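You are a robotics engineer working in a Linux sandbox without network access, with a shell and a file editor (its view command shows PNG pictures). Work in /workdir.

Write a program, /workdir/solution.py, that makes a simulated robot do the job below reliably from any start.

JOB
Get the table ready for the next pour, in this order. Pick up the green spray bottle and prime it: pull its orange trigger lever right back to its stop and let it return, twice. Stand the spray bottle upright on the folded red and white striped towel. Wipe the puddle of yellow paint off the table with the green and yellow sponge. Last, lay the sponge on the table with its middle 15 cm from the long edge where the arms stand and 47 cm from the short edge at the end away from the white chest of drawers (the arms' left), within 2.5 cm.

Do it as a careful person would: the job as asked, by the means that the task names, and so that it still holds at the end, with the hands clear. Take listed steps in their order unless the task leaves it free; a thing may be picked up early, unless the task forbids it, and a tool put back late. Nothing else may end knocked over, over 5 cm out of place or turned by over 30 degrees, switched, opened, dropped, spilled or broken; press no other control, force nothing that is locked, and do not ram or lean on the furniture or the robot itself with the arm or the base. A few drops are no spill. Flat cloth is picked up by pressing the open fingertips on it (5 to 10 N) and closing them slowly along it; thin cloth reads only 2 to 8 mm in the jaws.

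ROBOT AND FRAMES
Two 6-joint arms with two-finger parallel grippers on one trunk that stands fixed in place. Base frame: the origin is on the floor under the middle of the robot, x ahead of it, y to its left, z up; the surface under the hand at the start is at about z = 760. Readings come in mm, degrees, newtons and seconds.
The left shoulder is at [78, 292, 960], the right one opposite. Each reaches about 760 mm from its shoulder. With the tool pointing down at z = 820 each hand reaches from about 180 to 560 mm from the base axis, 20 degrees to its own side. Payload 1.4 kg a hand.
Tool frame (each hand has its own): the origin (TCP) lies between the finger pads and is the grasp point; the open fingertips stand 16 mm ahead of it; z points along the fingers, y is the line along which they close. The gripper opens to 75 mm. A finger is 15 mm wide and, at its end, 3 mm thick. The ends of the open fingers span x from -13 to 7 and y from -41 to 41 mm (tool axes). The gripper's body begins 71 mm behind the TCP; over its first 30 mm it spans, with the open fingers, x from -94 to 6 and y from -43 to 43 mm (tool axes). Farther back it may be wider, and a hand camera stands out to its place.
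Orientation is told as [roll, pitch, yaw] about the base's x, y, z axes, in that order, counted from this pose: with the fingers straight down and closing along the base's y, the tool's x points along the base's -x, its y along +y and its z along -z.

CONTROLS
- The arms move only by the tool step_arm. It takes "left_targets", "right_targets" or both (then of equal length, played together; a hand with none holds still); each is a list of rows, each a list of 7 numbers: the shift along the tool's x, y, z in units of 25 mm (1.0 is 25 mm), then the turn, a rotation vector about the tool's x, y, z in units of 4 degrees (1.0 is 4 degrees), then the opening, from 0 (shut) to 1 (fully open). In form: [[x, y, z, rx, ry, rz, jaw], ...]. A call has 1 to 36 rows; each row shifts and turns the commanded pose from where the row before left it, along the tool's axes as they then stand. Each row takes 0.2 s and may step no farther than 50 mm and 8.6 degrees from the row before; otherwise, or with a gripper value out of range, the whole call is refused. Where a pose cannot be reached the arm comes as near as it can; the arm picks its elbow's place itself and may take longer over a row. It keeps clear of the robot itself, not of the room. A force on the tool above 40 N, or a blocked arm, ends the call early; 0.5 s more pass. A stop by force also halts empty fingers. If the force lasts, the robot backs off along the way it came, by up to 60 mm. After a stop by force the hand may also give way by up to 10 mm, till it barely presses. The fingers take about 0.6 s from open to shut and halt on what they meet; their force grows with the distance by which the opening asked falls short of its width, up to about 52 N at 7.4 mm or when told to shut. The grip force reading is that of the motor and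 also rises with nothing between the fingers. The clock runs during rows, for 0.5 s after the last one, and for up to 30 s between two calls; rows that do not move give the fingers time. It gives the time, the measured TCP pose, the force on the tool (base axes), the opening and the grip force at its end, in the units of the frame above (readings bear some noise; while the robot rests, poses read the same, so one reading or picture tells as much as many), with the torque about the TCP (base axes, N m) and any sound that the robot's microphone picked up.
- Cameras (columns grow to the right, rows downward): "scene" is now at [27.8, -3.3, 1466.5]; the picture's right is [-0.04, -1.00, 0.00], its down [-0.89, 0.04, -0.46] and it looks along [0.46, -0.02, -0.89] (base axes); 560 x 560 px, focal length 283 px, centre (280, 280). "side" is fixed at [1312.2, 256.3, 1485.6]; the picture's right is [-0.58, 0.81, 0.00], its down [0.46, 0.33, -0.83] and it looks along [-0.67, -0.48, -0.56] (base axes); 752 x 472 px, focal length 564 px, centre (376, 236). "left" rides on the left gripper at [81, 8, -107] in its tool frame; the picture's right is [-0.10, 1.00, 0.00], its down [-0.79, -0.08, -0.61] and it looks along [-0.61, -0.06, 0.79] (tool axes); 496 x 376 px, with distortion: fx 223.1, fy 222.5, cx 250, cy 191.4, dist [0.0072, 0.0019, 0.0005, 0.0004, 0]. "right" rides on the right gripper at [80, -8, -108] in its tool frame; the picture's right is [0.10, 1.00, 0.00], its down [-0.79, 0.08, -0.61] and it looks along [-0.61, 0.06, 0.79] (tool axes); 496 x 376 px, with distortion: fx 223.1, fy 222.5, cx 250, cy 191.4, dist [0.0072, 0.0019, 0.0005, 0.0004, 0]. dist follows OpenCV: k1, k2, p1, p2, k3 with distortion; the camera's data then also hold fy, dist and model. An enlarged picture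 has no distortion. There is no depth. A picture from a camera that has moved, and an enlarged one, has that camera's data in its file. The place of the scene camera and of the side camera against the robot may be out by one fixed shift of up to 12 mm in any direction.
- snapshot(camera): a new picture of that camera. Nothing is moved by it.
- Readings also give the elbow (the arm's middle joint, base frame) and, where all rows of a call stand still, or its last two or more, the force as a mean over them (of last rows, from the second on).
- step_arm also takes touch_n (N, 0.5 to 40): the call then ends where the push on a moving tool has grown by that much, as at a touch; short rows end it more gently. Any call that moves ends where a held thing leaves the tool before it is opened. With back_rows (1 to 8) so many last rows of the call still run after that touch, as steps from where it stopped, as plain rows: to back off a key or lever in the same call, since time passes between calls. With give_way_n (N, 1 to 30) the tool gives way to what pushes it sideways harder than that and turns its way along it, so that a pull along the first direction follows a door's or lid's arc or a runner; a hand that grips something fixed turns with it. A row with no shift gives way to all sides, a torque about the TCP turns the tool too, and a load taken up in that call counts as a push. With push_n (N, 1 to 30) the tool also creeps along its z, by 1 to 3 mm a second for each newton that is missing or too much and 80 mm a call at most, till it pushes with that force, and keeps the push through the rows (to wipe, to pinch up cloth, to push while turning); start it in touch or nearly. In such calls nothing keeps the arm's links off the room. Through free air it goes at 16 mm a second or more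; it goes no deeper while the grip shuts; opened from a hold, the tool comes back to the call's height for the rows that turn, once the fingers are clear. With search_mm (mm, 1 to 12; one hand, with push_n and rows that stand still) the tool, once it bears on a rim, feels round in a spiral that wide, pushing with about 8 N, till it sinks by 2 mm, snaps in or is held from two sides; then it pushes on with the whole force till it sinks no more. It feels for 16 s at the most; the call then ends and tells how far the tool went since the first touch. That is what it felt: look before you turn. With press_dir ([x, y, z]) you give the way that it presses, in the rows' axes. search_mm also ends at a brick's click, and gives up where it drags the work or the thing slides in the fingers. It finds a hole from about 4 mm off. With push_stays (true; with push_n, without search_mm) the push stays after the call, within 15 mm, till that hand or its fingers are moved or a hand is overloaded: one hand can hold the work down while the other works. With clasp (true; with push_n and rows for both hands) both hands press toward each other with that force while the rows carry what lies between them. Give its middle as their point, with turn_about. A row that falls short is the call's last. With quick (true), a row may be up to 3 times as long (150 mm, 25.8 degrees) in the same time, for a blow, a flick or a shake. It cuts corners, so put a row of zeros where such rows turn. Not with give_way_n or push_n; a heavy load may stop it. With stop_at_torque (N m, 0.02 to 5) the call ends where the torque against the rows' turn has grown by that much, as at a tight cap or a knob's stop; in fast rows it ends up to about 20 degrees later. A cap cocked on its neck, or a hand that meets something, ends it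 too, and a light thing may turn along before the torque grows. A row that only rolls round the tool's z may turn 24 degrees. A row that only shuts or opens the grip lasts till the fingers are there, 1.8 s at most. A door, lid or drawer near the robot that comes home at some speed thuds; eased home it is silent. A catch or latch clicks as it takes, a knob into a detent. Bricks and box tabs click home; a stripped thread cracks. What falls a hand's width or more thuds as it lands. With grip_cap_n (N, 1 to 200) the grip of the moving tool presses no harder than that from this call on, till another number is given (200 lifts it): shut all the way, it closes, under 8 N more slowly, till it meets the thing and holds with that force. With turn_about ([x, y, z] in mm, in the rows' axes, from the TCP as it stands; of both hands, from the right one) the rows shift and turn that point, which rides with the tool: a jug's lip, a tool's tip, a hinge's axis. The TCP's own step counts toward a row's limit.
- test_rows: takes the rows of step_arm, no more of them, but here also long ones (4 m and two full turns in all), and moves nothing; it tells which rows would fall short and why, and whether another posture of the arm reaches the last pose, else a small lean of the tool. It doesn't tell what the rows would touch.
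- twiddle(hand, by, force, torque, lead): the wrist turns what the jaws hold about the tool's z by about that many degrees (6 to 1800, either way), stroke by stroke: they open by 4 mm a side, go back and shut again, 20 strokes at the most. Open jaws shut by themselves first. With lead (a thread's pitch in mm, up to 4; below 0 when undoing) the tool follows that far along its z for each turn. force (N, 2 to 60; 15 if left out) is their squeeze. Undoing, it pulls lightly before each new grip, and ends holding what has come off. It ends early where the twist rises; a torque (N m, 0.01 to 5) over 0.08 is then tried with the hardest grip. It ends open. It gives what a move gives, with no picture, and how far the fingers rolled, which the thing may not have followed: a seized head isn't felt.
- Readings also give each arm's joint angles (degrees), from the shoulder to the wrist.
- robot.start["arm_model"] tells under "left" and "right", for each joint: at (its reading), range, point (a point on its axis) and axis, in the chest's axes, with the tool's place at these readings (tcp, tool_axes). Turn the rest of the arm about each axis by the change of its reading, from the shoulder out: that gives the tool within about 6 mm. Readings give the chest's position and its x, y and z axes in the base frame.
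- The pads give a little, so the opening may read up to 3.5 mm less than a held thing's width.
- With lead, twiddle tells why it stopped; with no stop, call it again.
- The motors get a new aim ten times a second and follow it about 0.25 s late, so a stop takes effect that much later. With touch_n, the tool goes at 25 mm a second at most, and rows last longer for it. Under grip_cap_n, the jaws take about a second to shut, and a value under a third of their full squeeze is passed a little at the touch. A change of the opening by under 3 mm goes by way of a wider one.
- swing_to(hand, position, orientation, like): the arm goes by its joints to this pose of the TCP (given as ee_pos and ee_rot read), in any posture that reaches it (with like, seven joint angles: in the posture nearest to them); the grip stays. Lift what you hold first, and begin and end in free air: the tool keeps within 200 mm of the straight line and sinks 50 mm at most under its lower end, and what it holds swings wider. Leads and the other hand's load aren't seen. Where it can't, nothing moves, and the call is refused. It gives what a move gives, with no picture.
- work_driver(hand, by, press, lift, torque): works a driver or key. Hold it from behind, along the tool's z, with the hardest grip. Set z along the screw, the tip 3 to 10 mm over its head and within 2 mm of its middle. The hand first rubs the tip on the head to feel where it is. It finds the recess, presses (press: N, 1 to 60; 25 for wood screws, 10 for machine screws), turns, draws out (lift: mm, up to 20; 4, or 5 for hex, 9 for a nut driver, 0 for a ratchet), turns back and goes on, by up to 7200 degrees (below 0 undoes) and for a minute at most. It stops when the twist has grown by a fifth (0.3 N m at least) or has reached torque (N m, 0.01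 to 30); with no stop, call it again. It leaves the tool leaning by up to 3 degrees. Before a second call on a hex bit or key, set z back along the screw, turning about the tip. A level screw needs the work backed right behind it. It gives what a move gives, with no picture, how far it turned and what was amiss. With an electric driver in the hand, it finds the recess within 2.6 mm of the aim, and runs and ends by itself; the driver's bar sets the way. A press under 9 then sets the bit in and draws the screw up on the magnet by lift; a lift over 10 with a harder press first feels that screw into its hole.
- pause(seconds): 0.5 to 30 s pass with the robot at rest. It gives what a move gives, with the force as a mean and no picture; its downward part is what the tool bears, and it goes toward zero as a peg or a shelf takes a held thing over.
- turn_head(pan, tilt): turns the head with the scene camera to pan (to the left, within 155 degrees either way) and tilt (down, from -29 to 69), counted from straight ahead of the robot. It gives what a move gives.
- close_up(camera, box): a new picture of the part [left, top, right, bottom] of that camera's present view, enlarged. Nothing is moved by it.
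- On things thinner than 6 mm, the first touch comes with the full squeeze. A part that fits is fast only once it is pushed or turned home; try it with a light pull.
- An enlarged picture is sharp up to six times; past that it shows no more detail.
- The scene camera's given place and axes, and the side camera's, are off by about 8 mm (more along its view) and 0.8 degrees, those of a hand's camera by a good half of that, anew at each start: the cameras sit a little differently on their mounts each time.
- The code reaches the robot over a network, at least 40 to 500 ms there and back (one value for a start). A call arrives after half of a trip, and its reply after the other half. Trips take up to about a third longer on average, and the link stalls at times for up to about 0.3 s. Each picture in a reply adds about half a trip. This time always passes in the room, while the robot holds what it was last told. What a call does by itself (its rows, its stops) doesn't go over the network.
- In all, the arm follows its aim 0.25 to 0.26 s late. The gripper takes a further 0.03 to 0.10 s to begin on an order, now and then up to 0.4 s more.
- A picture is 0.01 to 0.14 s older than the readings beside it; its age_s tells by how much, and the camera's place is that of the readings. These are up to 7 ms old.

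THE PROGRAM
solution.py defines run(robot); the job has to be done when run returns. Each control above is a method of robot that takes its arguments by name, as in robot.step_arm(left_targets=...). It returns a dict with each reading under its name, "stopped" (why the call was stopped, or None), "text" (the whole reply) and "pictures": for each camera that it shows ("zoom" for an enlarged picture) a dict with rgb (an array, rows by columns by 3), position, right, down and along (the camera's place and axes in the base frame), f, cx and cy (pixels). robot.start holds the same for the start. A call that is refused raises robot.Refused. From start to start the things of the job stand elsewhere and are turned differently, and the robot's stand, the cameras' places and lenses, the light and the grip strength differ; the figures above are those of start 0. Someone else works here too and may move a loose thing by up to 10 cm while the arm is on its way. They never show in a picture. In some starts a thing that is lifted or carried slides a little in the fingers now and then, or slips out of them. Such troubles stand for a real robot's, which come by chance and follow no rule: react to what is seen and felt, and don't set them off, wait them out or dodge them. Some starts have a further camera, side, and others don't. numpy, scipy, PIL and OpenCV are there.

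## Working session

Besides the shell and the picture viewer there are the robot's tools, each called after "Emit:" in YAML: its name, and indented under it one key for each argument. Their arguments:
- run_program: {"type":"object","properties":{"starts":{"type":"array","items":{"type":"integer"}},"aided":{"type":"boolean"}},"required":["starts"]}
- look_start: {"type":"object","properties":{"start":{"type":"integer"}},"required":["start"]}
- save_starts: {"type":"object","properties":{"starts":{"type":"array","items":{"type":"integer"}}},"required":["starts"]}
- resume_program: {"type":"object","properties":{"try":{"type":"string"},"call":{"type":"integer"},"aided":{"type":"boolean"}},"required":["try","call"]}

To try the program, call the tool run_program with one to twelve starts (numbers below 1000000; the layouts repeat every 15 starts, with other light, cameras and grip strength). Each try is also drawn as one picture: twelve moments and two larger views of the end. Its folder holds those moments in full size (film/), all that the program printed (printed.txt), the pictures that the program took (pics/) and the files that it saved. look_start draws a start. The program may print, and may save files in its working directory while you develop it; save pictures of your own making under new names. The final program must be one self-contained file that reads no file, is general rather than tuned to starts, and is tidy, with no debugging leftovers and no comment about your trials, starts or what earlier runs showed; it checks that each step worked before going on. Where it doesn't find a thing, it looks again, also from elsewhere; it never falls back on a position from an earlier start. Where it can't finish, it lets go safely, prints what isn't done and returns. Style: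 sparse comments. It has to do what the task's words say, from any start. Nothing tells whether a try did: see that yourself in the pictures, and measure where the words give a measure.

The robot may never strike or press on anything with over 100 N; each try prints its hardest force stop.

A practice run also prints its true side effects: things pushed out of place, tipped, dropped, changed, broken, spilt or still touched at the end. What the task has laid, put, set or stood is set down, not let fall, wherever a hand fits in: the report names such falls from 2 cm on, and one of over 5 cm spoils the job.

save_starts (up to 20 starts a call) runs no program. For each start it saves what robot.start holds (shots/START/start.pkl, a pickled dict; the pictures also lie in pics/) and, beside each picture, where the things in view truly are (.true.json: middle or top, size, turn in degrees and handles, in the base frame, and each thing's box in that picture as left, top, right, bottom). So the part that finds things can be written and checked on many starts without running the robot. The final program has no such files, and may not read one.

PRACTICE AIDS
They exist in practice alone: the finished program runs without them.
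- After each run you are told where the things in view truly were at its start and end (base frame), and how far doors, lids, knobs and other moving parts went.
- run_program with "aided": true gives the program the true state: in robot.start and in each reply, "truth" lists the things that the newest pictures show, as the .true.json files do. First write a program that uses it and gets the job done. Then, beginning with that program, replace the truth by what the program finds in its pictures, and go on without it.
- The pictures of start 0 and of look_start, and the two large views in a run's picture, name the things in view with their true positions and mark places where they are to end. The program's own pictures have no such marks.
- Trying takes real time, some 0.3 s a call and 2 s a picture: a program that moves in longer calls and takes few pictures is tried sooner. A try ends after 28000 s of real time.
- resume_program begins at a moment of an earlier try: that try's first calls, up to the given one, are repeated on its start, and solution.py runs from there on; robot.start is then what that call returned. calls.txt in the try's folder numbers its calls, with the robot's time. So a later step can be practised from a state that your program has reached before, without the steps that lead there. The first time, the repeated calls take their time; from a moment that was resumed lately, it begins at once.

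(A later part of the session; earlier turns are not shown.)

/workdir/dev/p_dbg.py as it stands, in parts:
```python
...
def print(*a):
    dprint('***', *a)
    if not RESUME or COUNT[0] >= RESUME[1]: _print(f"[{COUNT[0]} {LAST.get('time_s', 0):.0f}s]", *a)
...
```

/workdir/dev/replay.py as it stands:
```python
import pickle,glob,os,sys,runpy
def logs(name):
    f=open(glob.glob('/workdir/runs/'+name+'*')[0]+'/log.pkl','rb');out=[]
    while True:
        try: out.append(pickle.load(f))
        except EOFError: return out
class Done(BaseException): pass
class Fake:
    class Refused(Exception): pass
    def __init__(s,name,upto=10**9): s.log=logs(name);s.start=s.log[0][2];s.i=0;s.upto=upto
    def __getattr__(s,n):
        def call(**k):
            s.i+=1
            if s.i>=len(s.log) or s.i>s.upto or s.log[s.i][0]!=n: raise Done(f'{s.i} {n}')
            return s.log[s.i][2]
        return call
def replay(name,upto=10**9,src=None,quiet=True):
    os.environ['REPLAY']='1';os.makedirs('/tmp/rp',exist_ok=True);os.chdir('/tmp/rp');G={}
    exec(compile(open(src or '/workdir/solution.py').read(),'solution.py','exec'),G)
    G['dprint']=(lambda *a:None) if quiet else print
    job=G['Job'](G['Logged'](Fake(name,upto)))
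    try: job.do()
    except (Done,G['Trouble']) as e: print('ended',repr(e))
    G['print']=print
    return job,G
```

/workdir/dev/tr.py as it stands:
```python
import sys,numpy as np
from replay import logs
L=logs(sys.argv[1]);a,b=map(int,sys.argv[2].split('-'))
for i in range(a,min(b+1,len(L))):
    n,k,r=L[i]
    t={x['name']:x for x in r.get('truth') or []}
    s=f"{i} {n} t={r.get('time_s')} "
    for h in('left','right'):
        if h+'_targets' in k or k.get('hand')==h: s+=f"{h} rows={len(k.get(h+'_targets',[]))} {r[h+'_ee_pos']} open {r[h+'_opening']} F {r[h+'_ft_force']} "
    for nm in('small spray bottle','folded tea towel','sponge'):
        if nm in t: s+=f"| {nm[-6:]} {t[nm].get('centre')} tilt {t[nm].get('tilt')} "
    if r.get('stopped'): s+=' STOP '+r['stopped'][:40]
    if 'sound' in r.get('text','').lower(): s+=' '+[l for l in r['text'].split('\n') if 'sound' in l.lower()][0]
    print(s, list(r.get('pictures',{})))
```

```bash
cd /workdir/dev; python3 tr.py 016_start3 31-38 | cut -c1-150; grep -v "settle\|stripes" ../runs/016_start3/dbg.txt | sed -n '/^\[2[89] /,/^\[36 /p' | cut -c1-150; for s in 7 2; do echo; grep -v "settle\|stripes" ../runs/016_start$s/dbg.txt | sed -n '/righting/,$p' | head -24 | cut -c1-150; done; python3 - <<'E'
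from replay import logs
L=logs('016_start7')
for i in (92,93,94,95,96,97,98,99,100):
    r=L[i][2]; print(i,L[i][0],r.get('left_joint angles'),r.get('left_ee_pos'),r.get('left_ee_rot'))
E
```

```text
31 step_arm t=58.3 right rows=2 [458.7, -4.7, 984.1] open 23.7 F [-1.7, -0.8, -6.8] | bottle [454.0, -9.0, 884.0] tilt 1 |  towel [588.0, -220.0, 768.
32 snapshot t=None | bottle [454.0, -9.0, 884.0] tilt 1 |  towel [588.0, -220.0, 768.0] tilt 0 | sponge [339.0, 55.0, 776.0] tilt None  ['right']
33 snapshot t=None | bottle [454.0, -9.0, 884.0] tilt 1 |  towel [588.0, -220.0, 768.0] tilt 0 | sponge [339.0, 55.0, 776.0] tilt None  ['scene']
34 close_up t=None | bottle [454.0, -9.0, 884.0] tilt 1 |  towel [588.0, -220.0, 768.0] tilt 0 | sponge [339.0, 55.0, 776.0] tilt None  ['zoom']
35 step_arm t=62.7 right rows=5 [480.0, -25.2, 1005.0] open 25.3 F [-0.7, 1.2, -3.4] | bottle [458.0, -40.0, 873.0] tilt 2 |  towel [588.0, -220.0, 76
36 pause t=64.6 | bottle [459.0, -44.0, 872.0] tilt 0 |  towel [588.0, -220.0, 768.0] tilt 0 | sponge [339.0, 55.0, 776.0] tilt None  []
37 swing_to t=65.7 left rows=0 [402.6, 360.2, 1194.2] open 74.8 F [-0.1, 0.2, 0.0] | bottle [459.0, -44.0, 872.0] tilt 0 |  towel [588.0, -220.0, 768.
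38 swing_to t=66.8 right rows=0 [481.7, -23.1, 1010.3] open 0.1 F [-0.4, -0.5, 0.4] | bottle [459.0, -44.0, 872.0] tilt 0 |  towel [588.0, -220.0, 768
[28 53s]   hold right 23.8 58.3 [  2.4  -0.1 202.8] [-0.  -0.3 -0.2] 0.89
[28 53s]      truth-mine [ 2.   0.1 -0.4] tilt 0 [0.4]
[30 56s]   hold right 23.7 57.5 [  2.5  -0.1 202.6] [-0.1 -0.2 -0.2] 0.88
[30 56s]      truth-mine [ 0.3 -0.1 -2. ] tilt 1 [0.5]
[32 58s]   hold right 23.7 58.0 [  2.8  -0.1 203.1] [-0.   0.2 -0. ] 0.9
[32 58s]      truth-mine [ 0.8 -0.2 -1.3] tilt 1 [0.4]
[34 58s]   carried [461.2  -7.2 772.9] [-2.  -0.4 -1.5] [-0.2  0.4  0.3] 0.66
[34 58s]      truth-mine [ 0.8 -0.2 -1.3] [ 2.  -0.2  0.1] tilt 1 [0.4, 0.9]
[35 63s] *** stand_on_towel: the bottle has slipped out
[37 66s] STOPPED 37 time_s: 65.7
left_ee_pos: [402.6, 360.2, 1194.2]
left_ee_rot: [-0.2, -59.6, 10.6]
left_ft_force: [-0.1, 0.2, 0.0]
left_wrist_torque: [0.01, 0.01, 0.01]
left_opening: 74.8
left_grasp_force: 0.1
left_joint angles: [-9.8, -14.9, 0.0, 85.3, 50.0, 90.5, 0.4]
left_elbow: [12.2, 290.5, 1214.4]
right_ee_pos: [481.7, -23.1, 1010.3]
right_ee_rot: [9.4, -61.6, 1.9]
right_ft_force: [0.7, 0.1, -0.1]
right_wris
[42 76s]   travel right 2 35
[47 81s] find bottle [466.4 -41.2 759.8] -165 0 0.88
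[47 81s]      truth-mine [ 1.4 -0.5 -0.2] tilt 0 [0.0]
[49 81s] find bottle [466.4 -41.2 759.8] -165 0 0.88
[49 81s]      truth-mine [ 1.3 -0.5 -0.2] tilt 0 [0.0]
[49 81s] grasp [-159.7    0.    83.1] 60
[49 81s]   travel right 2 35
[51 98s]   steer right bottle [ 0.3  3.6 10.8] [ 1.8 -1.2 -1.1] 0.88
[53 101s]   steer right bottle [ 0.9 -1.3 -0.3] [ 0.1 -0.8 -0.2] 0.81
[53 101s]   miss 55 [0.5 0.9 0.9]
[55 104s]   steer right bottle [0.3 0.1 0.2] [ 0.3 -0.6  0. ] 0.89
[55 104s]   miss 0 [1.8 0.2 0.4]
[57 108s]   hold right 23.8 58.2 [  2.9   0.3 203.4] [-0.1 -0.4 -0.2] 0.91
[57 108s]      truth-mine [ 1.4  0.2 -0.6] tilt 0 [0.4]
[59 112s]   hold right 23.7 57.8 [  2.6   0.  203.3] [-0.1 -0.2 -0.1] 0.91
[59 112s]      truth-mine [ 0.4 -1.  -3. ] tilt 1 [0.4]
[61 114s]   hold right 23.7 58.0 [  3.    0.4 203.4] [-0.   0.4 -0.1] 0.9
[61 114s]      truth-mine [ 0.9  0.2 -2.1] tilt 1 [0.8]
[63 114s]   carried [465.3 -43.4 772.5] [-1.  -0.5 -2.8] [-0.2  0.3  0.4] 0.71
[63 114s]      truth-mine [ 0.9  0.2 -2.1] [1.3 0.3 0.7] tilt 1 [0.8, 1.2]
[65 118s]   hold right 23.7 57.1 [  3.    0.2 203.3] [-0.1 -0.2 -0.1] 0.94
[65 118s]      truth-mine [-0.   0.8  0.1] tilt 1 [0.6]
[67 118s]   carried [481.9 -66.4 772.4] [-1.3  0.6 -1.1] [0.  0.4 0. ] 0.73
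[67 118s]      truth-mine [-0.   0.8  0.1] [0.4 0.2 1.2] tilt 1 [0.6, 1.0]
[69 122s]   hold right 23.7 58.2 [  2.7   0.2 203.1] [ 0.1 -0.1 -0.1] 0.92
[69 122s]      truth-mine [0.6 0.2 1.4] tilt 1 [1.1]
[71 122s]   carried [493.1 -88.6 771.1] [-0.1  1.1 -0.2] [ 0.2  0.1 -0.2] 0.79
[71 122s]      truth-mine [0.6 0.2 1.4] [ 0.5 -0.5  1.5] tilt 1 [1.1, 1.1]
[73 126s]   hold right 23.7 58.1 [  2.8   0.1 203.5] [-0.1  0.3 -0. ] 0.94
[73 126s]      truth-mine [ 1.5 -0.1  1.5] tilt 1 [0.8]
[75 126s]   carried [495.6 -86.8 788. ] [ 1.2  0.5 -0.2] [ 0.1 -0.3  0.1] 0.81
[75 126s]      truth-mine [ 1.5 -0.1  1.5] [ 0.9 -0.3  1.8] tilt 0 [0.8, 0.5]
[77 131s]   hold right 23.7 57.9 [  2.5   0.3 203.4] [ 0.1 -0.1  0. ] 0.93
[77 131s]      truth-mine [0.6 0.4 2.5] tilt 0 [0.1]
[79 131s]   carried [ 513.2 -108.   793.1] [-0.1  0.9  0.2] [ 0.2  0.1 -0. ] 0.83
[79 131s]      truth-mine [0.6 0.4 2.5] [ 0.6 -0.1  2.4] tilt 0 [0.1, 0.2]
[81 135s]   hold right 23.7 58.3 [  2.7   0.4 203.6] [-0.  -0.1 -0.1] 0.88
[81 135s]      truth-mine [-0.3  0.   2.3] tilt 0 [0.1]
[83 135s]   carried [ 527.1 -130.8  793.3] [-0.4  0.9 -0.2] [ 0.2  0.2 -0.2] 0.84
[83 135s]      truth-mine [-0.3  0.   2.3] [-0.2 -0.5  2.5] tilt 0 [0.1, 0.2]
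[83 135s] *** EMULATED slip at 1 [14.  7. -0. -7. -9.]
[84 139s] *** stand_on_towel: the bottle has slipped out
[91 152s]   travel right 2 35
[96 156s] find bottle [464.6 -66.5 789. ] -163 92 0.93
[96 156s]      truth-mine [ 2.9  0.8 -2.6] tilt 95 [92.1]
[98 156s] find bottle [464.6 -66.5 788.9] -163 92 0.93
[98 156s]      truth-mine [ 2.9  0.8 -2.6] tilt 95 [92.1]
[98 156s] righting 1.2655014591455653 right [ -0.1   3.  142.9] -30
[99 168s]   travel right 2 35
[101 175s]   steer right bottle [0.7 7.7 1.8] [ 0.3 -3.9 -2.5] 0.94
[104 179s]   steer right bottle [ 1.8 -1.6  0.7] [ 0.3 -0.6 -0.1] 0.78
[104 179s]   miss 45 [2.8 0.8 2.3]
[108 184s]   steer right bottle [ 1.8 -1.8 -0.1] [-0.3 -0.3 -0. ] 0.74
[108 184s]   miss 0 [3.6 0.8 0.9]
[110 186s]   steer right bottle [ 1.7 -2.1  0.2] [ 0.1 -0.3 -0.2] 0.73
[110 186s]   miss 0 [3.6 0.6 0.3]
[116 194s]   steer right bottle [-2.   1.8  1.1] [-0.   0.1  0.7] 0.73
[116 194s]   miss 0 [2.9 0.6 2.1]
[118 197s]   hold right 32.4 58.3 [ -1.8   1.3 140.2] [ 0.   0.2 -0.5] 0.73
[118 197s]      truth-mine [ 2.1  0.1 -2.5] tilt 95 [92.3]
[120 206s]   hold right 32.4 56.2 [ -0.    0.7 140.3] [0.1 1.  0.3] 0.56
[120 206s]      truth-mine [ 1.2 -2.8  0.9] tilt 4 [1.8]
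[121 206s]   carried [453.8 -93.7 760.5] [-4.5 -3.6  2.8] [-1.1  1.5 -1.3] 0.62
[121 206s]      truth-mine [ 1.2 -2.8  0.9] [ 2.6 -1.4 -1.9] tilt 4 [1.8, 3.7]
[124 212s]   hold right 32.4 56.1 [  0.   -1.  140.7] [ 0.1 -1.4  0.1] 0.56
[124 212s]      truth-mine [ 4.  -2.7 -3.2] tilt 1 [1.0]
[126 212s]   carried [470.5 -71.6 776.7] [-0.4 -4.1 -0.3] [-1.3  0.4 -0.2] 0.63
[126 212s]      truth-mine [ 4.  -2.7 -3.2] [ 3.7 -1.2 -2.9] tilt 1 [1.0, 0.6]
[128 217s]   hold right 32.4 55.8 [ -0.2   1.2 139.9] [-0.1  1.4 -0.4] 0.59
[128 217s]      truth-mine [ 4.  -2.4 -4.3] tilt 0 [1.2]
[130 217s]   carried [483.9 -47.7 779. ] [ 0.5  0.5 -2.4] [1.4 0.  0.1] 0.64
[130 217s]      truth-mine [ 4.  -2.4 -4.3] [ 3.5 -0.2 -2. ] tilt 0 [1.2, 0.2]
[132 221s]   hold right 32.4 56.0 [ -1.3   0.6 140.3] [-0.1 -0.6 -0.1] 0.62
[132 221s]      truth-mine [ 3.5 -0.4 -2.6] tilt 1 [0.7]
[134 221s]   carried [495.  -19.7 777.2] [-0.  -1.  -1.3] [-0.6  0.4  0. ] 0.64
[134 221s]      truth-mine [ 3.5 -0.4 -2.6] [ 2.7 -0.5 -1.3] tilt 1 [0.7, 0.6]
[136 226s]   hold right 28.2 58.0 [ -0.3   2.4 143.3] [-0.5  3.9  1.2] 0.43
[136 226s]      truth-mine [ 2.8 -2.  -2.8] tilt 6 [3.9]
[138 226s]   carried [505.8  -1.3 776.4] [-1.4 -5.5 -1.8] [-1.8  0.6 -1. ] 0.73
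[138 226s]      truth-mine [ 2.8 -2.  -2.8] [ 3.  -0.1 -0.7] tilt 6 [3.9, 5.8]
[145 243s]   put [  2.1 -15.3   1.8] 7.0 [ 0.4 -0.1 -1.3]
[145 243s]      truth-mine [2.2 1.7 0.3] tilt 7 [7.0]
[150 252s]   travel right 2 -2
[155 262s] find bottle [504.5 -20.5 760. ] 177 0 0.82
[155 262s]      truth-mine [ 2.6  0.2 -0.4] tilt 0 [0.0]
[155 262s] grasp [-159.7    0.    83.1] 47
[155 262s]   travel right 2 35
[157 272s]   steer right bottle [2.7 5.1 9.6] [ 1.6 -1.7 -0.5] 0.86
[159 275s]   steer right bottle [-0.2 -1.7  0.5] [ 0.  -1.1 -0.5] 0.81
[159 275s]   miss 55 [0.2 0.2 0.1]
[161 278s]   steer right bottle [ 0.1 -0.2  1. ] [ 0.2 -0.1 -0.4] 0.9
[161 278s]   miss 0 [1.1 0.9 1.1]
[163 282s]   hold right 23.9 57.5 [  2.7  -0.  204.1] [-0.4 -0.4 -0.7] 0.89
[163 282s]      truth-mine [ 2.2  0.2 -0.5] tilt 0 [0.5]
[165 285s]   hold right 23.9 58.5 [  2.2   0.  203.7] [-0.1 -0.2 -0.2] 0.91
[165 285s]      truth-mine [ 1.4 -0.6 -2.5] tilt 1 [0.8]
[167 287s]   hold right 23.9 57.8 [  2.7   0.4 204. ] [ 0.   0.2 -0. ] 0.91
[167 287s]      truth-mine [ 1.7 -1.1 -3. ] tilt 1 [0.5]
[169 287s]   carried [504.4 -24.6 771.5] [-3.1 -0.8 -0.7] [-0.2  0.4 -0. ] 0.5
[169 287s]      truth-mine [ 1.7 -0.1 -2. ] [ 3.9  0.3 -1.4] tilt 1 [0.5, 1.0]
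[171 291s]   hold right 23.9 58.0 [  2.5   0.4 204.3] [-0.2  0.1 -0.4] 0.87
[171 291s]      truth-mine [ 1.3  0.1 -2.7] tilt 1 [0.7]
[173 291s]   carried [515.  -50.7 772.3] [-3.3  0.8 -0.8] [ 0.1  0.3 -0.5] 0.49
[173 291s]      truth-mine [ 1.3  0.1 -2.7] [ 4.  -0.5 -2. ] tilt 1 [0.7, 0.9]
[175 296s]   hold right 23.9 58.3 [  2.8   0.2 204.2] [0.1 0.  0. ] 0.91
[175 296s]      truth-mine [ 0.6  0.7 -2.4] tilt 1 [0.3]
[177 296s]   carried [525.9 -73.5 772. ] [-2.2  1.7 -3.6] [0.3 0.6 0. ] 0.54
[177 296s]      truth-mine [ 0.6  0.7 -2.4] [ 1.7 -0.4  1.1] tilt 1 [0.3, 0.8]
[179 300s]   hold right 23.9 58.1 [  3.    0.2 204.3] [-0.1 -0.1  0. ] 0.93
[179 300s]      truth-mine [ 2.7 -2.2  0.6] tilt 0 [0.2]
[181 300s]   carried [525.9 -72.4 788.9] [ 1.1 -1.7 -0. ] [-0.1 -0.   0. ] 0.54
[181 300s]      truth-mine [ 2.7 -2.2  1.6] [ 1.6 -0.7  1.7] tilt 0 [0.2, 0.3]
[183 304s]   hold right 23.9 57.7 [  2.5   0.4 203.8] [ 0.  -0.2 -0.1] 0.92
[183 304s]      truth-mine [-0.1  2.2  0.9] tilt 1 [0.4]
[185 304s]   carried [534.7 -98.3 788.6] [-2.7  2.9  0.7] [ 0.2  0.3 -0.2] 0.69
[185 304s]      truth-mine [-0.1  2.2  0.9] [ 2.  -0.4  0.2] tilt 1 [0.4, 0.5]
[187 308s]   hold right 23.9 58.1 [  2.6   0.4 204. ] [-0.1 -0.  -0.1] 0.92
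[187 308s]      truth-mine [ 2.5 -0.   0.7] tilt 1 [0.7]
[189 308s]   carried [ 544.2 -122.8  788.8] [-0.1  1.  -0.7] [0.2 0.2 0.2] 0.72
[189 308s]      truth-mine [ 2.5 -0.   0.7] [ 2.2 -0.7  1.3] tilt 1 [0.7, 0.9]
[189 308s] *** EMULATED slip at 14 [20. 13.  5. -2. -4.]
[190 312s] *** stand_on_towel: the bottle has slipped out
[197 326s]   travel right 2 35
[202 330s] find bottle [328.3  55.6 760.1] 110 0 0.13
[202 330s]      truth-mine [141.7  25.9 -89.5] tilt 95 [0.0]
[203 330s] find bottle [555.3  23.8 792.6] -130 94 1.0
[203 330s]      truth-mine [ 3.7  1.4 -2.6] tilt 95 [93.7]
[205 330s] find bottle [328.3  55.6 760.1] 110 0 0.13
[205 330s]      truth-mine [141.7  25.9 -89.5] tilt 95 [0.0]
[206 330s] find bottle [555.3  23.8 792.6] -130 94 1.0
[206 330s]      truth-mine [ 3.7  1.4 -2.6] tilt 95 [93.7]
[206 330s] righting -0.7308567437972556 right [  0.1   3.  142.8] -90
[207 346s]   travel right 2 35
[209 353s]   steer right bottle [1.  7.  3.8] [ 0.  -1.9 -1.7] 0.96
[213 359s]   steer right bottle [ 0.6 -0.9  0.4] [ 0.6 -0.1 -0. ] 0.74
[213 359s]   miss 45 [1.  0.2 0.7]
[216 363s]   steer right bottle [ 2.4 -4.7  0.5] [ 0.8 -0.2 -0.1] 0.72
[216 363s]   miss 0 [4.9 2.2 1.3]
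[222 370s]   steer right bottle [-2.9  0.5 -0.2] [ 0.9 -0.7  1.2] 0.73
[222 370s]   miss 0 [4.3 1.  0.2]
[226 375s]   steer right bottle [-1.2  0.4 -0. ] [ 0.4 -0.3  0.8] 0.74
[226 375s]   miss 0 [2.  0.6 0.6]
[228 379s]   hold right 29.8 57.6 [ -1.2   4.  141.4] [ 0.4 -0.  -0.4] 0.73
[228 379s]      truth-mine [ 2.  -0.3 -3.2] tilt 95 [93.8]
[230 388s]   hold right 29.2 51.7 [  0.8   7.8 140.4] [-0.1  2.   1.8] 0.44
[230 388s]      truth-mine [  1.6 -12.7  -6. ] tilt 9 [2.3]
[231 388s]   carried [535.1   4.8 767.4] [ 11.5 -21.4   2.5] [-5.6 -3.4 -4.3] 0.5
[231 388s]      truth-mine [  1.6 -12.7  -6. ] [-4.2 -2.8 -7.2] tilt 9 [2.3, 5.4]
[234 396s]   hold right 28.8 51.6 [  1.    5.7 143.5] [ 0.  -1.9  0.2] 0.41
[234 396s]      truth-mine [ 2.3 -9.8 -4.8] tilt 8 [1.5]
[236 396s]   carried [547.3   8.  768.3] [-2.1 -6.6 -0.1] [-1.8 -0.3 -3.1] 0.28
[236 396s]      truth-mine [ 2.3 -9.8 -4.8] [ 4.9 -7.2 -4.6] tilt 8 [1.5, 0.4]
[238 402s]   hold right 28.8 50.9 [  0.6   5.2 140.6] [ 0.1  2.6 -0.8] 0.54
[238 402s]      truth-mine [ 4.9 -6.8 -5.6] tilt 8 [2.9]
[240 402s]   carried [564.9  -1.1 777.1] [  1.4 -18.1  -3.6] [-5.1 -0.8 -4.7] 0.67
[240 402s]      truth-mine [ 4.9 -7.8 -5.6] [ 4.2 -0.4 -1. ] tilt 8 [2.9, 7.8]
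[244 414s]   put [ 0.4  0.3 -0.2] 0.2 [-1.4 -0.8  1.1]
[244 414s]      truth-mine [ 5.3 -0.9 -0.2] tilt 0 [0.2]
[249 424s]   travel right 2 15
[254 434s] find bottle [575.    4.4 760. ] -178 0 0.85
[254 434s]      truth-mine [ 3.1 -0.  -0.4] tilt 0 [0.0]
[254 434s] grasp [-159.7    0.    83.1] 34
[254 434s]   travel right 2 35
[256 444s]   steer right bottle [ 2.7  5.4 10.8] [ 1.6 -1.2 -0.7] 0.81
[259 449s]   steer right bottle [-0.1 -2.3  0.1] [ 0.1 -0.9 -0.5] 0.82
[259 449s]   miss 55 [0.4 2.7 1.1]
[263 453s]   steer right bottle [-1.   1.8  0.6] [ 0.2 -0.2 -0.1] 0.9
[263 453s]   miss 55 [1.4 1.5 0.9]
[268 460s]   steer right bottle [-0.1  0.4  0.4] [-0.1 -0.3  0.2] 0.9
[268 460s]   miss 0 [1.1 1.2 0.3]
[270 464s]   hold right 23.5 57.8 [  2.4   0.2 204. ] [ 0.2 -0.5 -0.2] 0.94
[270 464s]      truth-mine [ 3.  -0.4 -0.4] tilt 0 [0.6]
[272 467s]   hold right 23.5 57.8 [  2.    0.9 204.1] [-0.2  0.  -0.1] 0.93
[272 467s]      truth-mine [ 1.2  0.3 -2.6] tilt 1 [0.4]
[274 470s]   hold right 23.5 58.2 [  2.2   0.3 203.3] [ 0.1 -0.1 -0.1] 0.91
[274 470s]      truth-mine [ 0.   2.4 -2.1] tilt 1 [0.3]
[276 470s]   carried [577.6   1.9 775.7] [-5.   1.6  0.2] [-0.1  0.4  0.1] 0.57
[276 470s]      truth-mine [ 0.   2.4 -2.1] [ 4.4  0.6 -2.4] tilt 1 [0.3, 0.1]
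[278 474s]   hold right 23.5 58.0 [  2.    0.  203.8] [0.2 0.1 0.3] 0.93
[278 474s]      truth-mine [ 4.4  0.6 -3. ] tilt 1 [0.5]
[280 474s]   carried [576.6 -25.4 771.5] [-0.2  0.6 -0.4] [-0.  -0.   0.6] 0.54
[280 474s]      truth-mine [ 4.4  0.6 -3. ] [ 4.6 -0.  -2.6] tilt 1 [0.5, 0.5]
[282 478s]   hold right 23.5 58.3 [  1.5   0.2 203.9] [-0.1 -0.4  0. ] 0.88
[282 478s]      truth-mine [ 4.2  0.2 -2.4] tilt 1 [0.4]
[284 478s]   carried [579.  -53.6 770. ] [-0.4  0.7 -1.3] [ 0.   0.6 -0.3] 0.72
[284 478s]      truth-mine [ 4.2  0.2 -2.4] [ 3.4 -0.4 -1.1] tilt 1 [0.4, 0.6]
[286 482s]   hold right 23.5 57.9 [  1.7   0.1 203. ] [-0.1 -0.  -0. ] 0.87
[286 482s]      truth-mine [ 3.2 -0.4 -1.2] tilt 1 [0.3]
[288 482s]   carried [580.2 -52.3 788.7] [-0.7  0.1  0.6] [-0.  -0.1  0. ] 0.76
[288 482s]      truth-mine [ 3.2 -0.4 -1.2] [ 4.2 -0.6 -1.7] tilt 1 [0.3, 0.1]
[290 487s]   hold right 23.5 58.2 [  1.9   0.3 203.4] [-0.1  0.  -0.4] 0.93
[290 487s]      truth-mine [ 4.3  0.6 -0.7] tilt 1 [0.6]
[292 487s]   carried [579.8 -82.1 787.3] [-0.2  1.3 -0.3] [ 0.3  0.2 -0.2] 0.77
[292 487s]      truth-mine [ 4.3  0.6 -0.7] [ 4.1 -0.3 -0.5] tilt 1 [0.6, 0.7]
[294 491s]   hold right 23.5 57.4 [  1.7   0.2 203.6] [-0.1 -0.  -0.1] 0.91
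[294 491s]      truth-mine [ 4.   0.1 -0.2] tilt 1 [0.6]
[296 491s]   carried [ 581.1 -109.5  787.7] [ 1.5  1.  -2.2] [0.3 0.3 0.1] 0.77
[296 491s]      truth-mine [ 4.   0.1 -0.2] [ 1.8 -0.4  2. ] tilt 1 [0.6, 0.8]
[298 496s]   hold right 23.5 58.4 [  1.7   0.6 203.8] [ 0.  -0.1 -0.1] 0.92
[298 496s]      truth-mine [1.6 0.  1.9] tilt 0 [0.4]
[300 496s]   carried [ 582.6 -136.   787.6] [ 1.1  0.5 -1.6] [ 0.3  0.2 -0.1] 0.77
[300 496s]      truth-mine [ 1.6 -1.   1.9] [ 0.1 -1.   3.4] tilt 0 [0.4, 0.6]
[302 502s]   hold right 23.5 58.3 [  1.9   0.4 203.9] [-0.  0.  0.] 0.92
[302 502s]      truth-mine [-0.4  0.   4. ] tilt 0 [0.5]
[304 502s]   carried [ 584.3 -163.6  787.6] [ 0.3  1.1 -0.2] [ 0.2 -0.  -0. ] 0.78
[304 502s]      truth-mine [-0.4  0.   4. ] [-0.7 -0.7  4.2] tilt 0 [0.5, 0.6]
[306 506s]   hold right 23.5 57.5 [  1.7   0.3 203.4] [ 0.1 -0.1  0.1] 0.91
[306 506s]      truth-mine [-0.9 -0.2  3.9] tilt 0 [0.6]
[308 506s]   carried [ 584.8 -191.6  788.6] [-0.8  1.1  1.1] [ 0.1 -0.1 -0. ] 0.79
[308 506s]      truth-mine [-0.9 -0.2  3.9] [ 0.  -1.1  2.8] tilt 0 [0.6, 0.5]
[310 510s]   hold right 23.5 57.9 [  1.8   0.3 203.5] [-0.   0.1  0.1] 0.92
[310 510s]      truth-mine [ 0.1 -0.5  2.6] tilt 1 [0.8]
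[312 510s]   carried [ 586.4 -217.8  788.9] [-0.3  0.8  0.4] [ 0.1 -0.  -0.1] 0.82
[312 510s]      truth-mine [ 0.1 -0.5  2.6] [ 0.5 -1.1  2.2] tilt 1 [0.8, 0.8]
[317 522s]   put [-7.4 -4.3 -6.2] 1.2 [-0.3  0.6  5.2]
[317 522s]      truth-mine [ 1.9 -1.1  5.7] tilt 1 [1.2]
[322 532s]   travel right 2 35
[327 536s] find bottle [ 581.4 -221.4  776.7] -178 0 0.84
[327 536s]      truth-mine [ 2.9 -2.2 -0.1] tilt 0 [0.2]
[330 536s] find bottle [ 581.4 -221.4  776.7] -178 0 0.84
[330 536s]      truth-mine [ 2.8 -2.2 -0.1] tilt 0 [0.2]
[330 536s] *** Done.

[83 97s] righting 4.038136448583242 left [ -0.   -3.  142.7] -30
[84 108s]   travel left 2 35
[86 114s]   steer left bottle [  9.1 -16.8  12.2] [-0.7 -3.7  1.6] 0.92
[88 116s]   steer left bottle [-0.8 -0.3 -0.4] [-0.2 -0.3  0.2] 0.84
[88 116s]   miss 45 [0.1 0.5 1.7]
[93 122s]   steer left bottle [ 0.6  1.2 -1.1] [-1.   0.3  0. ] 0.71
[93 122s]   miss 0 [1.8 1.1 1.8]
[95 125s]   hold left 28.8 59.6 [ -0.8  -4.7 141.2] [0.3 0.4 0.5] 0.76
[95 125s]      truth-mine [ 0.9 -0.2 -3.1] tilt 95 [95.9]
[97 133s]   hold left 28.1 54.4 [ -1.3  -6.9 142.7] [-0.5 17.  -0.1] 0.5
[97 133s]      truth-mine [ 14.9  -5.9 -27.6] tilt 19 [17.9]
[98 133s]   carried [376.5 -93.9 793.7] [ 10.5   6.9 -22.5] [ 5.5  1.3 -2.8] 0.44
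[98 133s]      truth-mine [ 14.9  -5.9 -27.6] [ 2.5 -0.7 -3.2] tilt 19 [17.9, 19.4]
[99 137s] *** stand_on_towel: the left hand cannot reach [ 381. -106.  909.]
[100 139s] *** letting go: it found no way there; nothing moved
[100 139s] Traceback (most recent call last):
  File "solution.py", line 1503, in attempt
    self.recover()
    ~~~~~~~~~~~~^^
  File "solution.py", line 1187, in recover
    arm.swing(arm.q)
    ~~~~~~~~~^^^^^^^
  File "solution.py", line 523, in swing
    self.read(self.robot.swing_to(hand=self.hand, position=p.tolist(), like=np.insert(aim, 2, 0).tolist(),

[78 91s] righting 9.4 left [ -0.6   2.9 151.9] -60
[79 103s]   travel left 2 33
[81 109s]   steer left bottle [ 0.1 -4.6  8. ] [  0.4 -12.6  -0.3] 0.86
[83 112s]   steer left bottle [ 6.8 -1.3  2. ] [ 0.1 -0.3 -0.3] 0.72
[83 112s]   miss 45 [2.  6.7 1.3]
[85 113s]   steer left bottle [0.3 0.9 1. ] [-0.   0.1  0.1] 0.78
[85 113s]   miss 45 [0.7 0.4 1.2]
[87 116s]   steer left bottle [ 5.2 -1.8 -1.1] [ 4.6 -0.4 -2.6] 0.61
[87 116s]   miss 0 [1.1 4.7 2.9]
[89 118s]   steer left bottle [ 0.6 -0.7  0.3] [ 1.1  0.6 -0.2] 0.61
[89 118s]   miss 0 [0.8 0.1 0.5]
[91 120s]   hold left 28.0 59.5 [ -2.3   1.9 153. ] [-0.1 -0.5  0.9] 0.52
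[91 120s]      truth-mine [-2.  -0.5  1.4] tilt 90 [92.4]
[91 120s] *** stand_on_towel: the left hand cannot reach [345.  -3. 910.]
[94 124s] *** letting go: the left hand cannot reach [375.   8. 915.]
[97 128s] *** letting go: the left hand cannot reach [375.   8. 915.]
[100 131s] *** letting go: the left hand cannot reach [376.   9. 915.]
[103 131s] find bottle [375.5  10.3 792.8] 176 94 0.63
[103 131s]      truth-mine [-1.2 -0.7  3.5] tilt 90 [93.7]
[105 131s] find bottle [375.6  10.3 792.5] 176 94 0.63
[105 131s]      truth-mine [-1.3 -0.7  3.5] tilt 90 [93.5]
[105 131s] righting 9.4 left [ -0.7   2.9 151.8] -60
[106 144s]   travel left 3 -2
[109 150s]   steer left bottle [-15.7  -0.7   7.9] [-3.1  3.6  7.2] 0.89
92 step_arm [27.3, 68.5, 0.0, 42.4, 50.3, 85.3, 70.0] [548.2, -14.0, 796.5] [-19.3, -2.2, 42.2]
93 snapshot None None None
94 step_arm [27.4, 68.7, 0.0, 42.2, 50.5, 85.6, 69.8] [548.3, -13.3, 796.0] [-19.0, -2.4, 42.1]
95 snapshot None None None
96 step_arm [64.4, 47.3, 0.0, 116.2, -89.1, 144.3, -7.5] [407.0, -102.8, 924.3] [-150.0, -79.5, 140.5]
97 snapshot None None None
98 close_up None None None
99 step_arm [64.6, 45.7, 0.0, 116.7, -87.0, 143.4, -8.0] [404.2, -105.6, 928.7] [-156.5, -80.6, 145.9]
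100 pause [64.6, 45.7, 0.0, 116.7, -87.0, 143.4, -8.0] [404.1, -105.6, 928.8] [-156.5, -80.6, 145.8]
```

```bash
cd /workdir/dev; ls -la; cat build.sh; wc -l p_*.py
```

```text
total 22528
drwxr-xr-x 2 agent agent     4096 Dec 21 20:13 .
drwxr-xr-x 8 agent agent     4096 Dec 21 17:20 ..
-rwxr-xr-x 1 agent agent      327 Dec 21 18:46 build.sh
-rw-r--r-- 1 agent agent     1837 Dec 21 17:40 bundle.py
-rw-r--r-- 1 agent agent     2042 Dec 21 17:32 cal.pkl
-rw-r--r-- 1 agent agent      533 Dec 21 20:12 cov.py
-rw-r--r-- 1 agent agent     1852 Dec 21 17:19 e1.py
-rw-r--r-- 1 agent agent     1295 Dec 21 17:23 e2.py
-rw-r--r-- 1 agent agent     2203 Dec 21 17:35 e3.py
-rw-r--r-- 1 agent agent     1700 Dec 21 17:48 e4.py
-rw-r--r-- 1 agent agent     1325 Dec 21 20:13 edge.py
-rw-r--r-- 1 agent agent      885 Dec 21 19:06 jumps.py
-rw-r--r-- 1 agent agent     1997 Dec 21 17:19 kin.py
-rw-r--r-- 1 agent agent     1113 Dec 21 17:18 kin0.py
-rw-r--r-- 1 agent agent      517 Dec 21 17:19 kin0x.py
-rw-r--r-- 1 agent agent      804 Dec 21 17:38 lib.py
-rw-r--r-- 1 agent agent      825 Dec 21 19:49 low.py
-rw-r--r-- 1 agent agent 22705479 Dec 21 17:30 marks.pkl
-rw-r--r-- 1 agent agent      812 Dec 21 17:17 montage.py
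-rw-r--r-- 1 agent agent     2991 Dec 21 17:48 old_arm.py
-rw-r--r-- 1 agent agent      445 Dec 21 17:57 ov.py
-rw-r--r-- 1 agent agent    10324 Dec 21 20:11 p_arm.py
-rw-r--r-- 1 agent agent    10072 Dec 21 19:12 p_arm_v1.py
-rw-r--r-- 1 agent agent     5707 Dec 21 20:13 p_cam.py
-rw-r--r-- 1 agent agent     2288 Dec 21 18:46 p_dbg.py
-rw-r--r-- 1 agent agent     6435 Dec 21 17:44 p_fit.py
-rw-r--r-- 1 agent agent    31195 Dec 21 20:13 p_job.py
-rw-r--r-- 1 agent agent    27364 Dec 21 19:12 p_job_v1.py
-rw-r--r-- 1 agent agent    13271 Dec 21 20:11 p_see.py
-rw-r--r-- 1 agent agent    13255 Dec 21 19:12 p_see_v1.py
-rw-r--r-- 1 agent agent       25 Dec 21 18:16 r.py
-rw-r--r-- 1 agent agent     1039 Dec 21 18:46 replay.py
-rw-r--r-- 1 agent agent      340 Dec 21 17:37 show.py
-rw-r--r-- 1 agent agent     2197 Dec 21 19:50 stress.py
-rw-r--r-- 1 agent agent      850 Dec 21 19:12 summ.py
-rw-r--r-- 1 agent agent      544 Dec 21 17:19 t1.py
-rw-r--r-- 1 agent agent      210 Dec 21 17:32 t10.py
-rw-r--r-- 1 agent agent     1061 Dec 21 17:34 t11.py
-rw-r--r-- 1 agent agent      650 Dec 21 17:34 t12.py
-rw-r--r-- 1 agent agent     3678 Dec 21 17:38 t13.py
-rw-r--r-- 1 agent agent      636 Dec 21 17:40 t14.py
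-rw-r--r-- 1 agent agent     1481 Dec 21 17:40 t15.py
-rw-r--r-- 1 agent agent      896 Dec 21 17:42 t16.py
-rw-r--r-- 1 agent agent      983 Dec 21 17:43 t17.py
-rw-r--r-- 1 agent agent      418 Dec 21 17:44 t18.py
-rw-r--r-- 1 agent agent      476 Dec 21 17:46 t19.py
-rw-r--r-- 1 agent agent      524 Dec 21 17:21 t2.py
-rw-r--r-- 1 agent agent      897 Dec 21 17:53 t20.py
-rw-r--r-- 1 agent agent     1062 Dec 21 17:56 t21.py
-rw-r--r-- 1 agent agent      539 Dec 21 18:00 t22.py
-rw-r--r-- 1 agent agent      921 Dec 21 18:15 t23.py
-rw-r--r-- 1 agent agent      866 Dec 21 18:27 t24.py
-rw-r--r-- 1 agent agent      482 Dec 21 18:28 t25.py
-rw-r--r-- 1 agent agent      435 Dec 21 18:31 t26.py
-rw-r--r-- 1 agent agent      194 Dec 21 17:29 t3.py
-rw-r--r-- 1 agent agent      738 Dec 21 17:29 t4.py
-rw-r--r-- 1 agent agent      530 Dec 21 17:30 t5.py
-rw-r--r-- 1 agent agent      555 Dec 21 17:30 t6.py
-rw-r--r-- 1 agent agent     1267 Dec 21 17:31 t7.py
-rw-r--r-- 1 agent agent     1033 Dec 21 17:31 t8.py
-rw-r--r-- 1 agent agent     1095 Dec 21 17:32 t9.py
-rw-r--r-- 1 agent agent      788 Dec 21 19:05 tr.py
-rw-r--r-- 1 agent agent     1103 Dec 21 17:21 util.py
-rw-r--r-- 1 agent agent     1327 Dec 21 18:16 x1.py
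#!/bin/bash
cd /workdir/dev
if [ "$1" = final ]; then cat p_cam.py p_fit.py p_arm.py p_see.py p_job.py | grep -v '#D$' > ../solution.py
else cat p_cam.py p_fit.py p_arm.py p_see.py p_dbg.py p_job.py $1 | sed -E '/#D$/ s/\bprint\(/dprint(/g' > ../solution.py; fi
python3 -c "import runpy;runpy.run_path('/workdir/solution.py')"
   255 p_arm.py
   247 p_arm_v1.py
   144 p_cam.py
    49 p_dbg.py
   135 p_fit.py
   666 p_job.py
   594 p_job_v1.py
   274 p_see.py
   274 p_see_v1.py
  2638 total
```

```bash
cd /workdir/dev; cat p_arm.py
```

```text
SIDE = {'left': 1.0, 'right': -1.0}
SAME = (np.zeros(3), np.eye(3))
DOWN = np.diag([-1.0, 1.0, -1.0])
AHEAD = np.array([[0, 0, 1.0], [0, 1, 0], [-1, 0, 0]])
JOINT_LO = np.array([-148, -88, 25, -88, 2, -118.0])
JOINT_HI = np.array([173, 118, 175, 88, 178, 118.0])
STIFFNESS = np.array([40, 80, 80, 13, 8, 6.0])  # N m per radian
FRICTION = np.array([.2, .42, .42, .35, .28, .28])  # degrees by which a joint trails
# balls (x, y, z, radius) that cover the hand behind its fingertips, in tool axes
HAND_BALLS = np.array([(81, 0, -107, 26), (35, 0, -110, 20), (-44, 30, -90, 48), (-44, -30, -90, 48),
                       (-44, 0, -140, 45), (-35, 48, -45, 24), (-35, -48, -45, 24)], float)


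def cos_sin(deg):
    return math.cos(math.radians(deg)), math.sin(math.radians(deg))


def rx(deg):
    c, s = cos_sin(deg)
    return np.array([[1, 0, 0], [0, c, -s], [0, s, c]])


def ry(deg):
    c, s = cos_sin(deg)
    return np.array([[c, 0, s], [0, 1, 0], [-s, 0, c]])


def rz(deg):
    c, s = cos_sin(deg)
    return np.array([[c, -s, 0], [s, c, 0], [0, 0, 1]])


def rotvec(R):
    return np.degrees(Rot.from_matrix(R).as_rotvec())


def tool(az, tilt):
    """Tool axes with the fingers swung from straight down by tilt toward az, closing level."""
    return rz(az) @ ry(-tilt) @ DOWN


def joints_for(hand, p, R):
    s = SIDE[hand]
    w = p - 166.3 * R[:, 2] - 44 * R[:, 0] - [60, 300 * s, 960]
    az = azimuth(w)
    M = rz(-az) @ R @ AHEAD.T
    pitch = np.degrees(np.arctan2(-M[2, 0], M[0, 0]))
    yaw = np.degrees(np.arcsin(np.clip(M[1, 0], -1, 1)))
    X = (ry(pitch) @ rz(yaw)).T @ M
    u = np.hypot(w[0], w[1]) - 20 - 74 * np.cos(np.radians(pitch))
    v = w[2] + 74 * np.sin(np.radians(pitch))
    d, upper, fore = np.hypot(u, v), 264.0, np.hypot(245, 60)
    if not 30 < d < upper + fore - 1:
        return None
    shoulder = np.degrees(np.arctan2(u, v) - np.arccos((upper ** 2 + d * d - fore ** 2) / (2 * upper * d)))
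    elbow = 180 - np.degrees(np.arccos((upper ** 2 + fore ** 2 - d * d) / (2 * upper * fore)) - np.arctan2(60, 245))
    roll = np.degrees(np.arctan2(X[2, 1], X[1, 1]))
    return np.array([-s * az, shoulder, elbow, pitch - shoulder - elbow + 90, 90 + s * yaw, -s * roll])


def skeleton(hand, q):
    """The places of the shoulder, elbow, two wrist joints and TCP, and the tool's axes."""
    s = SIDE[hand]
    R = rz(-s * q[0])
    points = [np.array([60, 300 * s, 960.0]) + 20 * R[:, 0]]
    for bend, link in ((q[1], (0, 0, 264)), (q[2] - 90, (245, 0, 60)), (q[3], (74, 0, 0))):
        R = R @ ry(bend)
        points.append(points[-1] + R @ link)
    R = R @ rz(s * (q[4] - 90)) @ rx(-s * q[5])
    return points + [points[-1] + R @ [166.3, 0, -44]], R @ AHEAD


def pose_at(hand, q):
    points, R = skeleton(hand, q)
    return points[-1], R


def slack(hand, p, R):
    """Degrees left to the nearest joint limit at this pose; negative out of reach."""
    q = joints_for(hand, p, R)
    return -99.0 if q is None else min((q - JOINT_LO).min(), (JOINT_HI - q).min())


def arm_balls(hand, q):
    (_, elbow, wrist, neck, p), R = skeleton(hand, q)
    links = [np.r_[elbow + k * (wrist - elbow), 48] for k in (0, .25, .5, .75, 1)] + [np.r_[neck, 48]]
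    return np.vstack([links, np.c_[p + HAND_BALLS[:, :3] @ R.T, HAND_BALLS[:, 3]]])


def give(hand, q, force, point):
    """Degrees by which the soft joints yield to a force on a point of the tool."""
    def work(angles):
        p, R = pose_at(hand, angles)
        return (p + R @ point) @ force / 1000

    torque = np.array([work(q + d) - work(q - d) for d in np.eye(6) * .01]) / np.radians(.02)
    return np.degrees(torque / STIFFNESS)


def compose(a, b):
    return a[0] + a[1] @ b[0], a[1] @ b[1]


def inverse(a):
    return -a[0] @ a[1], a[1].T


def backed(pose, mm):
    return pose[0] - mm * pose[1][:, 2], pose[1]


def raised(pose, mm):
    return pose[0] + mm * UP, pose[1]


def apart(a, b):
    """Distance in mm and angle in degrees between two poses."""
    return np.linalg.norm(a[0] - b[0]), np.linalg.norm(rotvec(a[1].T @ b[1]))


def eased(count):
    t = np.arange(1, count + 1) / count
    return t * t * (3 - 2 * t)


class Trouble(Exception):
    """A step did not work as meant."""


class Arm:
    """One arm. Its aim leads the wanted joint angles by what load and friction take away."""

    def __init__(self, robot, hand):
        self.robot, self.hand = robot, hand
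        self.jaw, self.gape = 1.0, 1.0  # the opening asked for, and the widest that the grasp at hand allows
        self.load, self.load_at = np.zeros(3), np.zeros(3)
        self.offset = SAME  # the true tool pose, seen from the one that is read
        self.thing, self.hold, self.grasp_point = None, None, None
        self.read(robot.start)
        self.rest_here()
        self.fix, self.fix_share = calibrate_hand(View(robot.start['pictures'][hand]), *self.reading)

    @property
    def pose(self):
        return compose(self.reading, self.offset)

    @property
    def target(self):
        return compose(pose_at(self.hand, self.want), self.offset)

    @property
    def carried(self):
        return compose(self.pose, self.hold)

    @property
    def holds(self):
        return self.opening > self.thing.widths[0] and self.squeeze > 3

    def view(self):
        view = View(self.robot.snapshot(camera=self.hand)['pictures'][self.hand])
        if self.fix_share < .85 and self.opening > 74:
            self.fix, self.fix_share = max((self.fix, self.fix_share), calibrate_hand(view, *self.reading),
                                           key=lambda fit: fit[1])
        view = view.corrected(self.fix)
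        return view.moved(*compose(self.pose, compose(inverse(self.reading), (view.pos, view.axes))))

    def learn_offset(self, believed, true):
        """Takes the difference between two poses of one thing for the hand's own error."""
        self.offset = compose(inverse(self.reading), compose(true, compose(inverse(believed), self.pose)))

    def read(self, reply):
        h = self.hand
        self.reading = (np.array(reply[h + '_ee_pos'], float),
                        Rot.from_euler('xyz', reply[h + '_ee_rot'], degrees=True).as_matrix() @ DOWN)
        self.q = np.delete(np.array(reply[h + '_joint angles'], float), 2)
        self.opening, self.squeeze = reply[h + '_opening'], reply[h + '_grasp_force']
        self.force = np.array(reply.get(h + '_mean force', reply[h + '_ft_force']), float) #D

    def rest_here(self):
        self.want, self.aim, self.lean, self.trim = self.q, self.q, np.zeros(6), np.zeros(6)

    def joints(self, pose):
        """Joint angles for the pose, with the fingers nodding a little if it is just out of reach."""
        p, R = compose(pose, inverse(self.offset))
        for nod in sorted(np.arange(-9, 9.1, .5), key=abs):
            if slack(self.hand, p, R @ ry(nod)) > 2:
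                return joints_for(self.hand, p, R @ ry(nod))
        raise Trouble(f'the {self.hand} hand cannot reach {p.round()}')

    def play(self, path, load=None, jaw=None, **options):
        """Follows a list of joint angles, while the expected load goes over to a new one."""
        before, after = self.load, self.load if load is None else np.array(load, float)
        self.jaw = self.jaw if jaw is None else jaw
        p, R = pose_at(self.hand, self.aim)
        rows = []
        for q, share in zip(path, eased(len(path))):
            self.load = before + share * (after - before)
            self.lean = np.clip(self.lean + 4 * (q - self.want), -FRICTION, FRICTION)
            aim = q + self.lean + self.trim - give(self.hand, q, self.load, self.load_at)
            distance, angle = apart((p, R), pose_at(self.hand, aim))
            for k in np.linspace(0, 1, int(max(distance / 42, angle / 7.5)) + 2)[1:]:
                p1, R1 = pose_at(self.hand, self.aim + k * (aim - self.aim))
                rows.append([*((p1 - p) @ R / 25).tolist(), *(rotvec(R.T @ R1) / 4).tolist(), float(self.jaw)])
                p, R = p1, R1
            self.want, self.aim = q, aim
        for first in range(0, len(rows), 36):
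            reply = self.robot.step_arm(**{self.hand + '_targets': rows[first:first + 36]}, **options)
            self.read(reply)
            if reply['stopped']:
                raise Trouble(f"the {self.hand} arm was stopped: {reply['stopped']}")

    def line(self, pose, step):
        p, R = self.target
        w = rotvec(R.T @ pose[1])
        count = int(1.5 * max(np.linalg.norm(pose[0] - p), 5 * np.linalg.norm(w)) / step) + 2
        return [self.joints((p + k * (pose[0] - p), R @ turn(k * w))) for k in eased(count)]

    def move(self, pose, step=25.0, load=None):
        self.play(self.line(pose, step), load)

    def sweep(self, q, step=7.0):
        self.trim = np.zeros(6)
        self.play([self.want + k * (q - self.want) for k in eased(int(1.5 * abs(q - self.want).max() / step) + 2)])

    def settle(self, within=2.0, tries=4):
        """Leads the aim on until the joints have come to the wanted pose."""
        for _ in range(tries):
            distance, angle = apart(self.pose, self.target)
            print('   settle', self.hand, round(distance, 1), round(angle, 1)) #D
            if distance < within and angle < 1.2:
                return
            error = np.clip(self.want - joints_for(self.hand, *self.reading), -3, 3)
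            error[abs(error) < .06] = 0
            self.trim += np.where(error * self.lean > 0, .9, .4) * error
            self.lean = np.where(error == 0, self.lean, np.sign(error) * FRICTION)
            self.play([self.want] * 2)

    def swing(self, q):
        """A short move to absolute joint angles, after which the aim is known for sure."""
        aim = q - give(self.hand, q, self.load, self.load_at)
        p, R = pose_at(self.hand, aim)
        self.read(self.robot.swing_to(hand=self.hand, position=p.tolist(), like=np.insert(aim, 2, 0).tolist(),
                                      orientation=Rot.from_matrix(R @ DOWN).as_euler('xyz', degrees=True).tolist()))
        self.rest_here()
        self.want, self.aim = q, aim

    def grip(self, jaw, rows=4, **options):
        self.play([self.want] * rows, jaw=jaw, **options)

    def set_gape(self, gape):
        self.gape = gape
        if self.jaw != gape:
            self.grip(gape)
```

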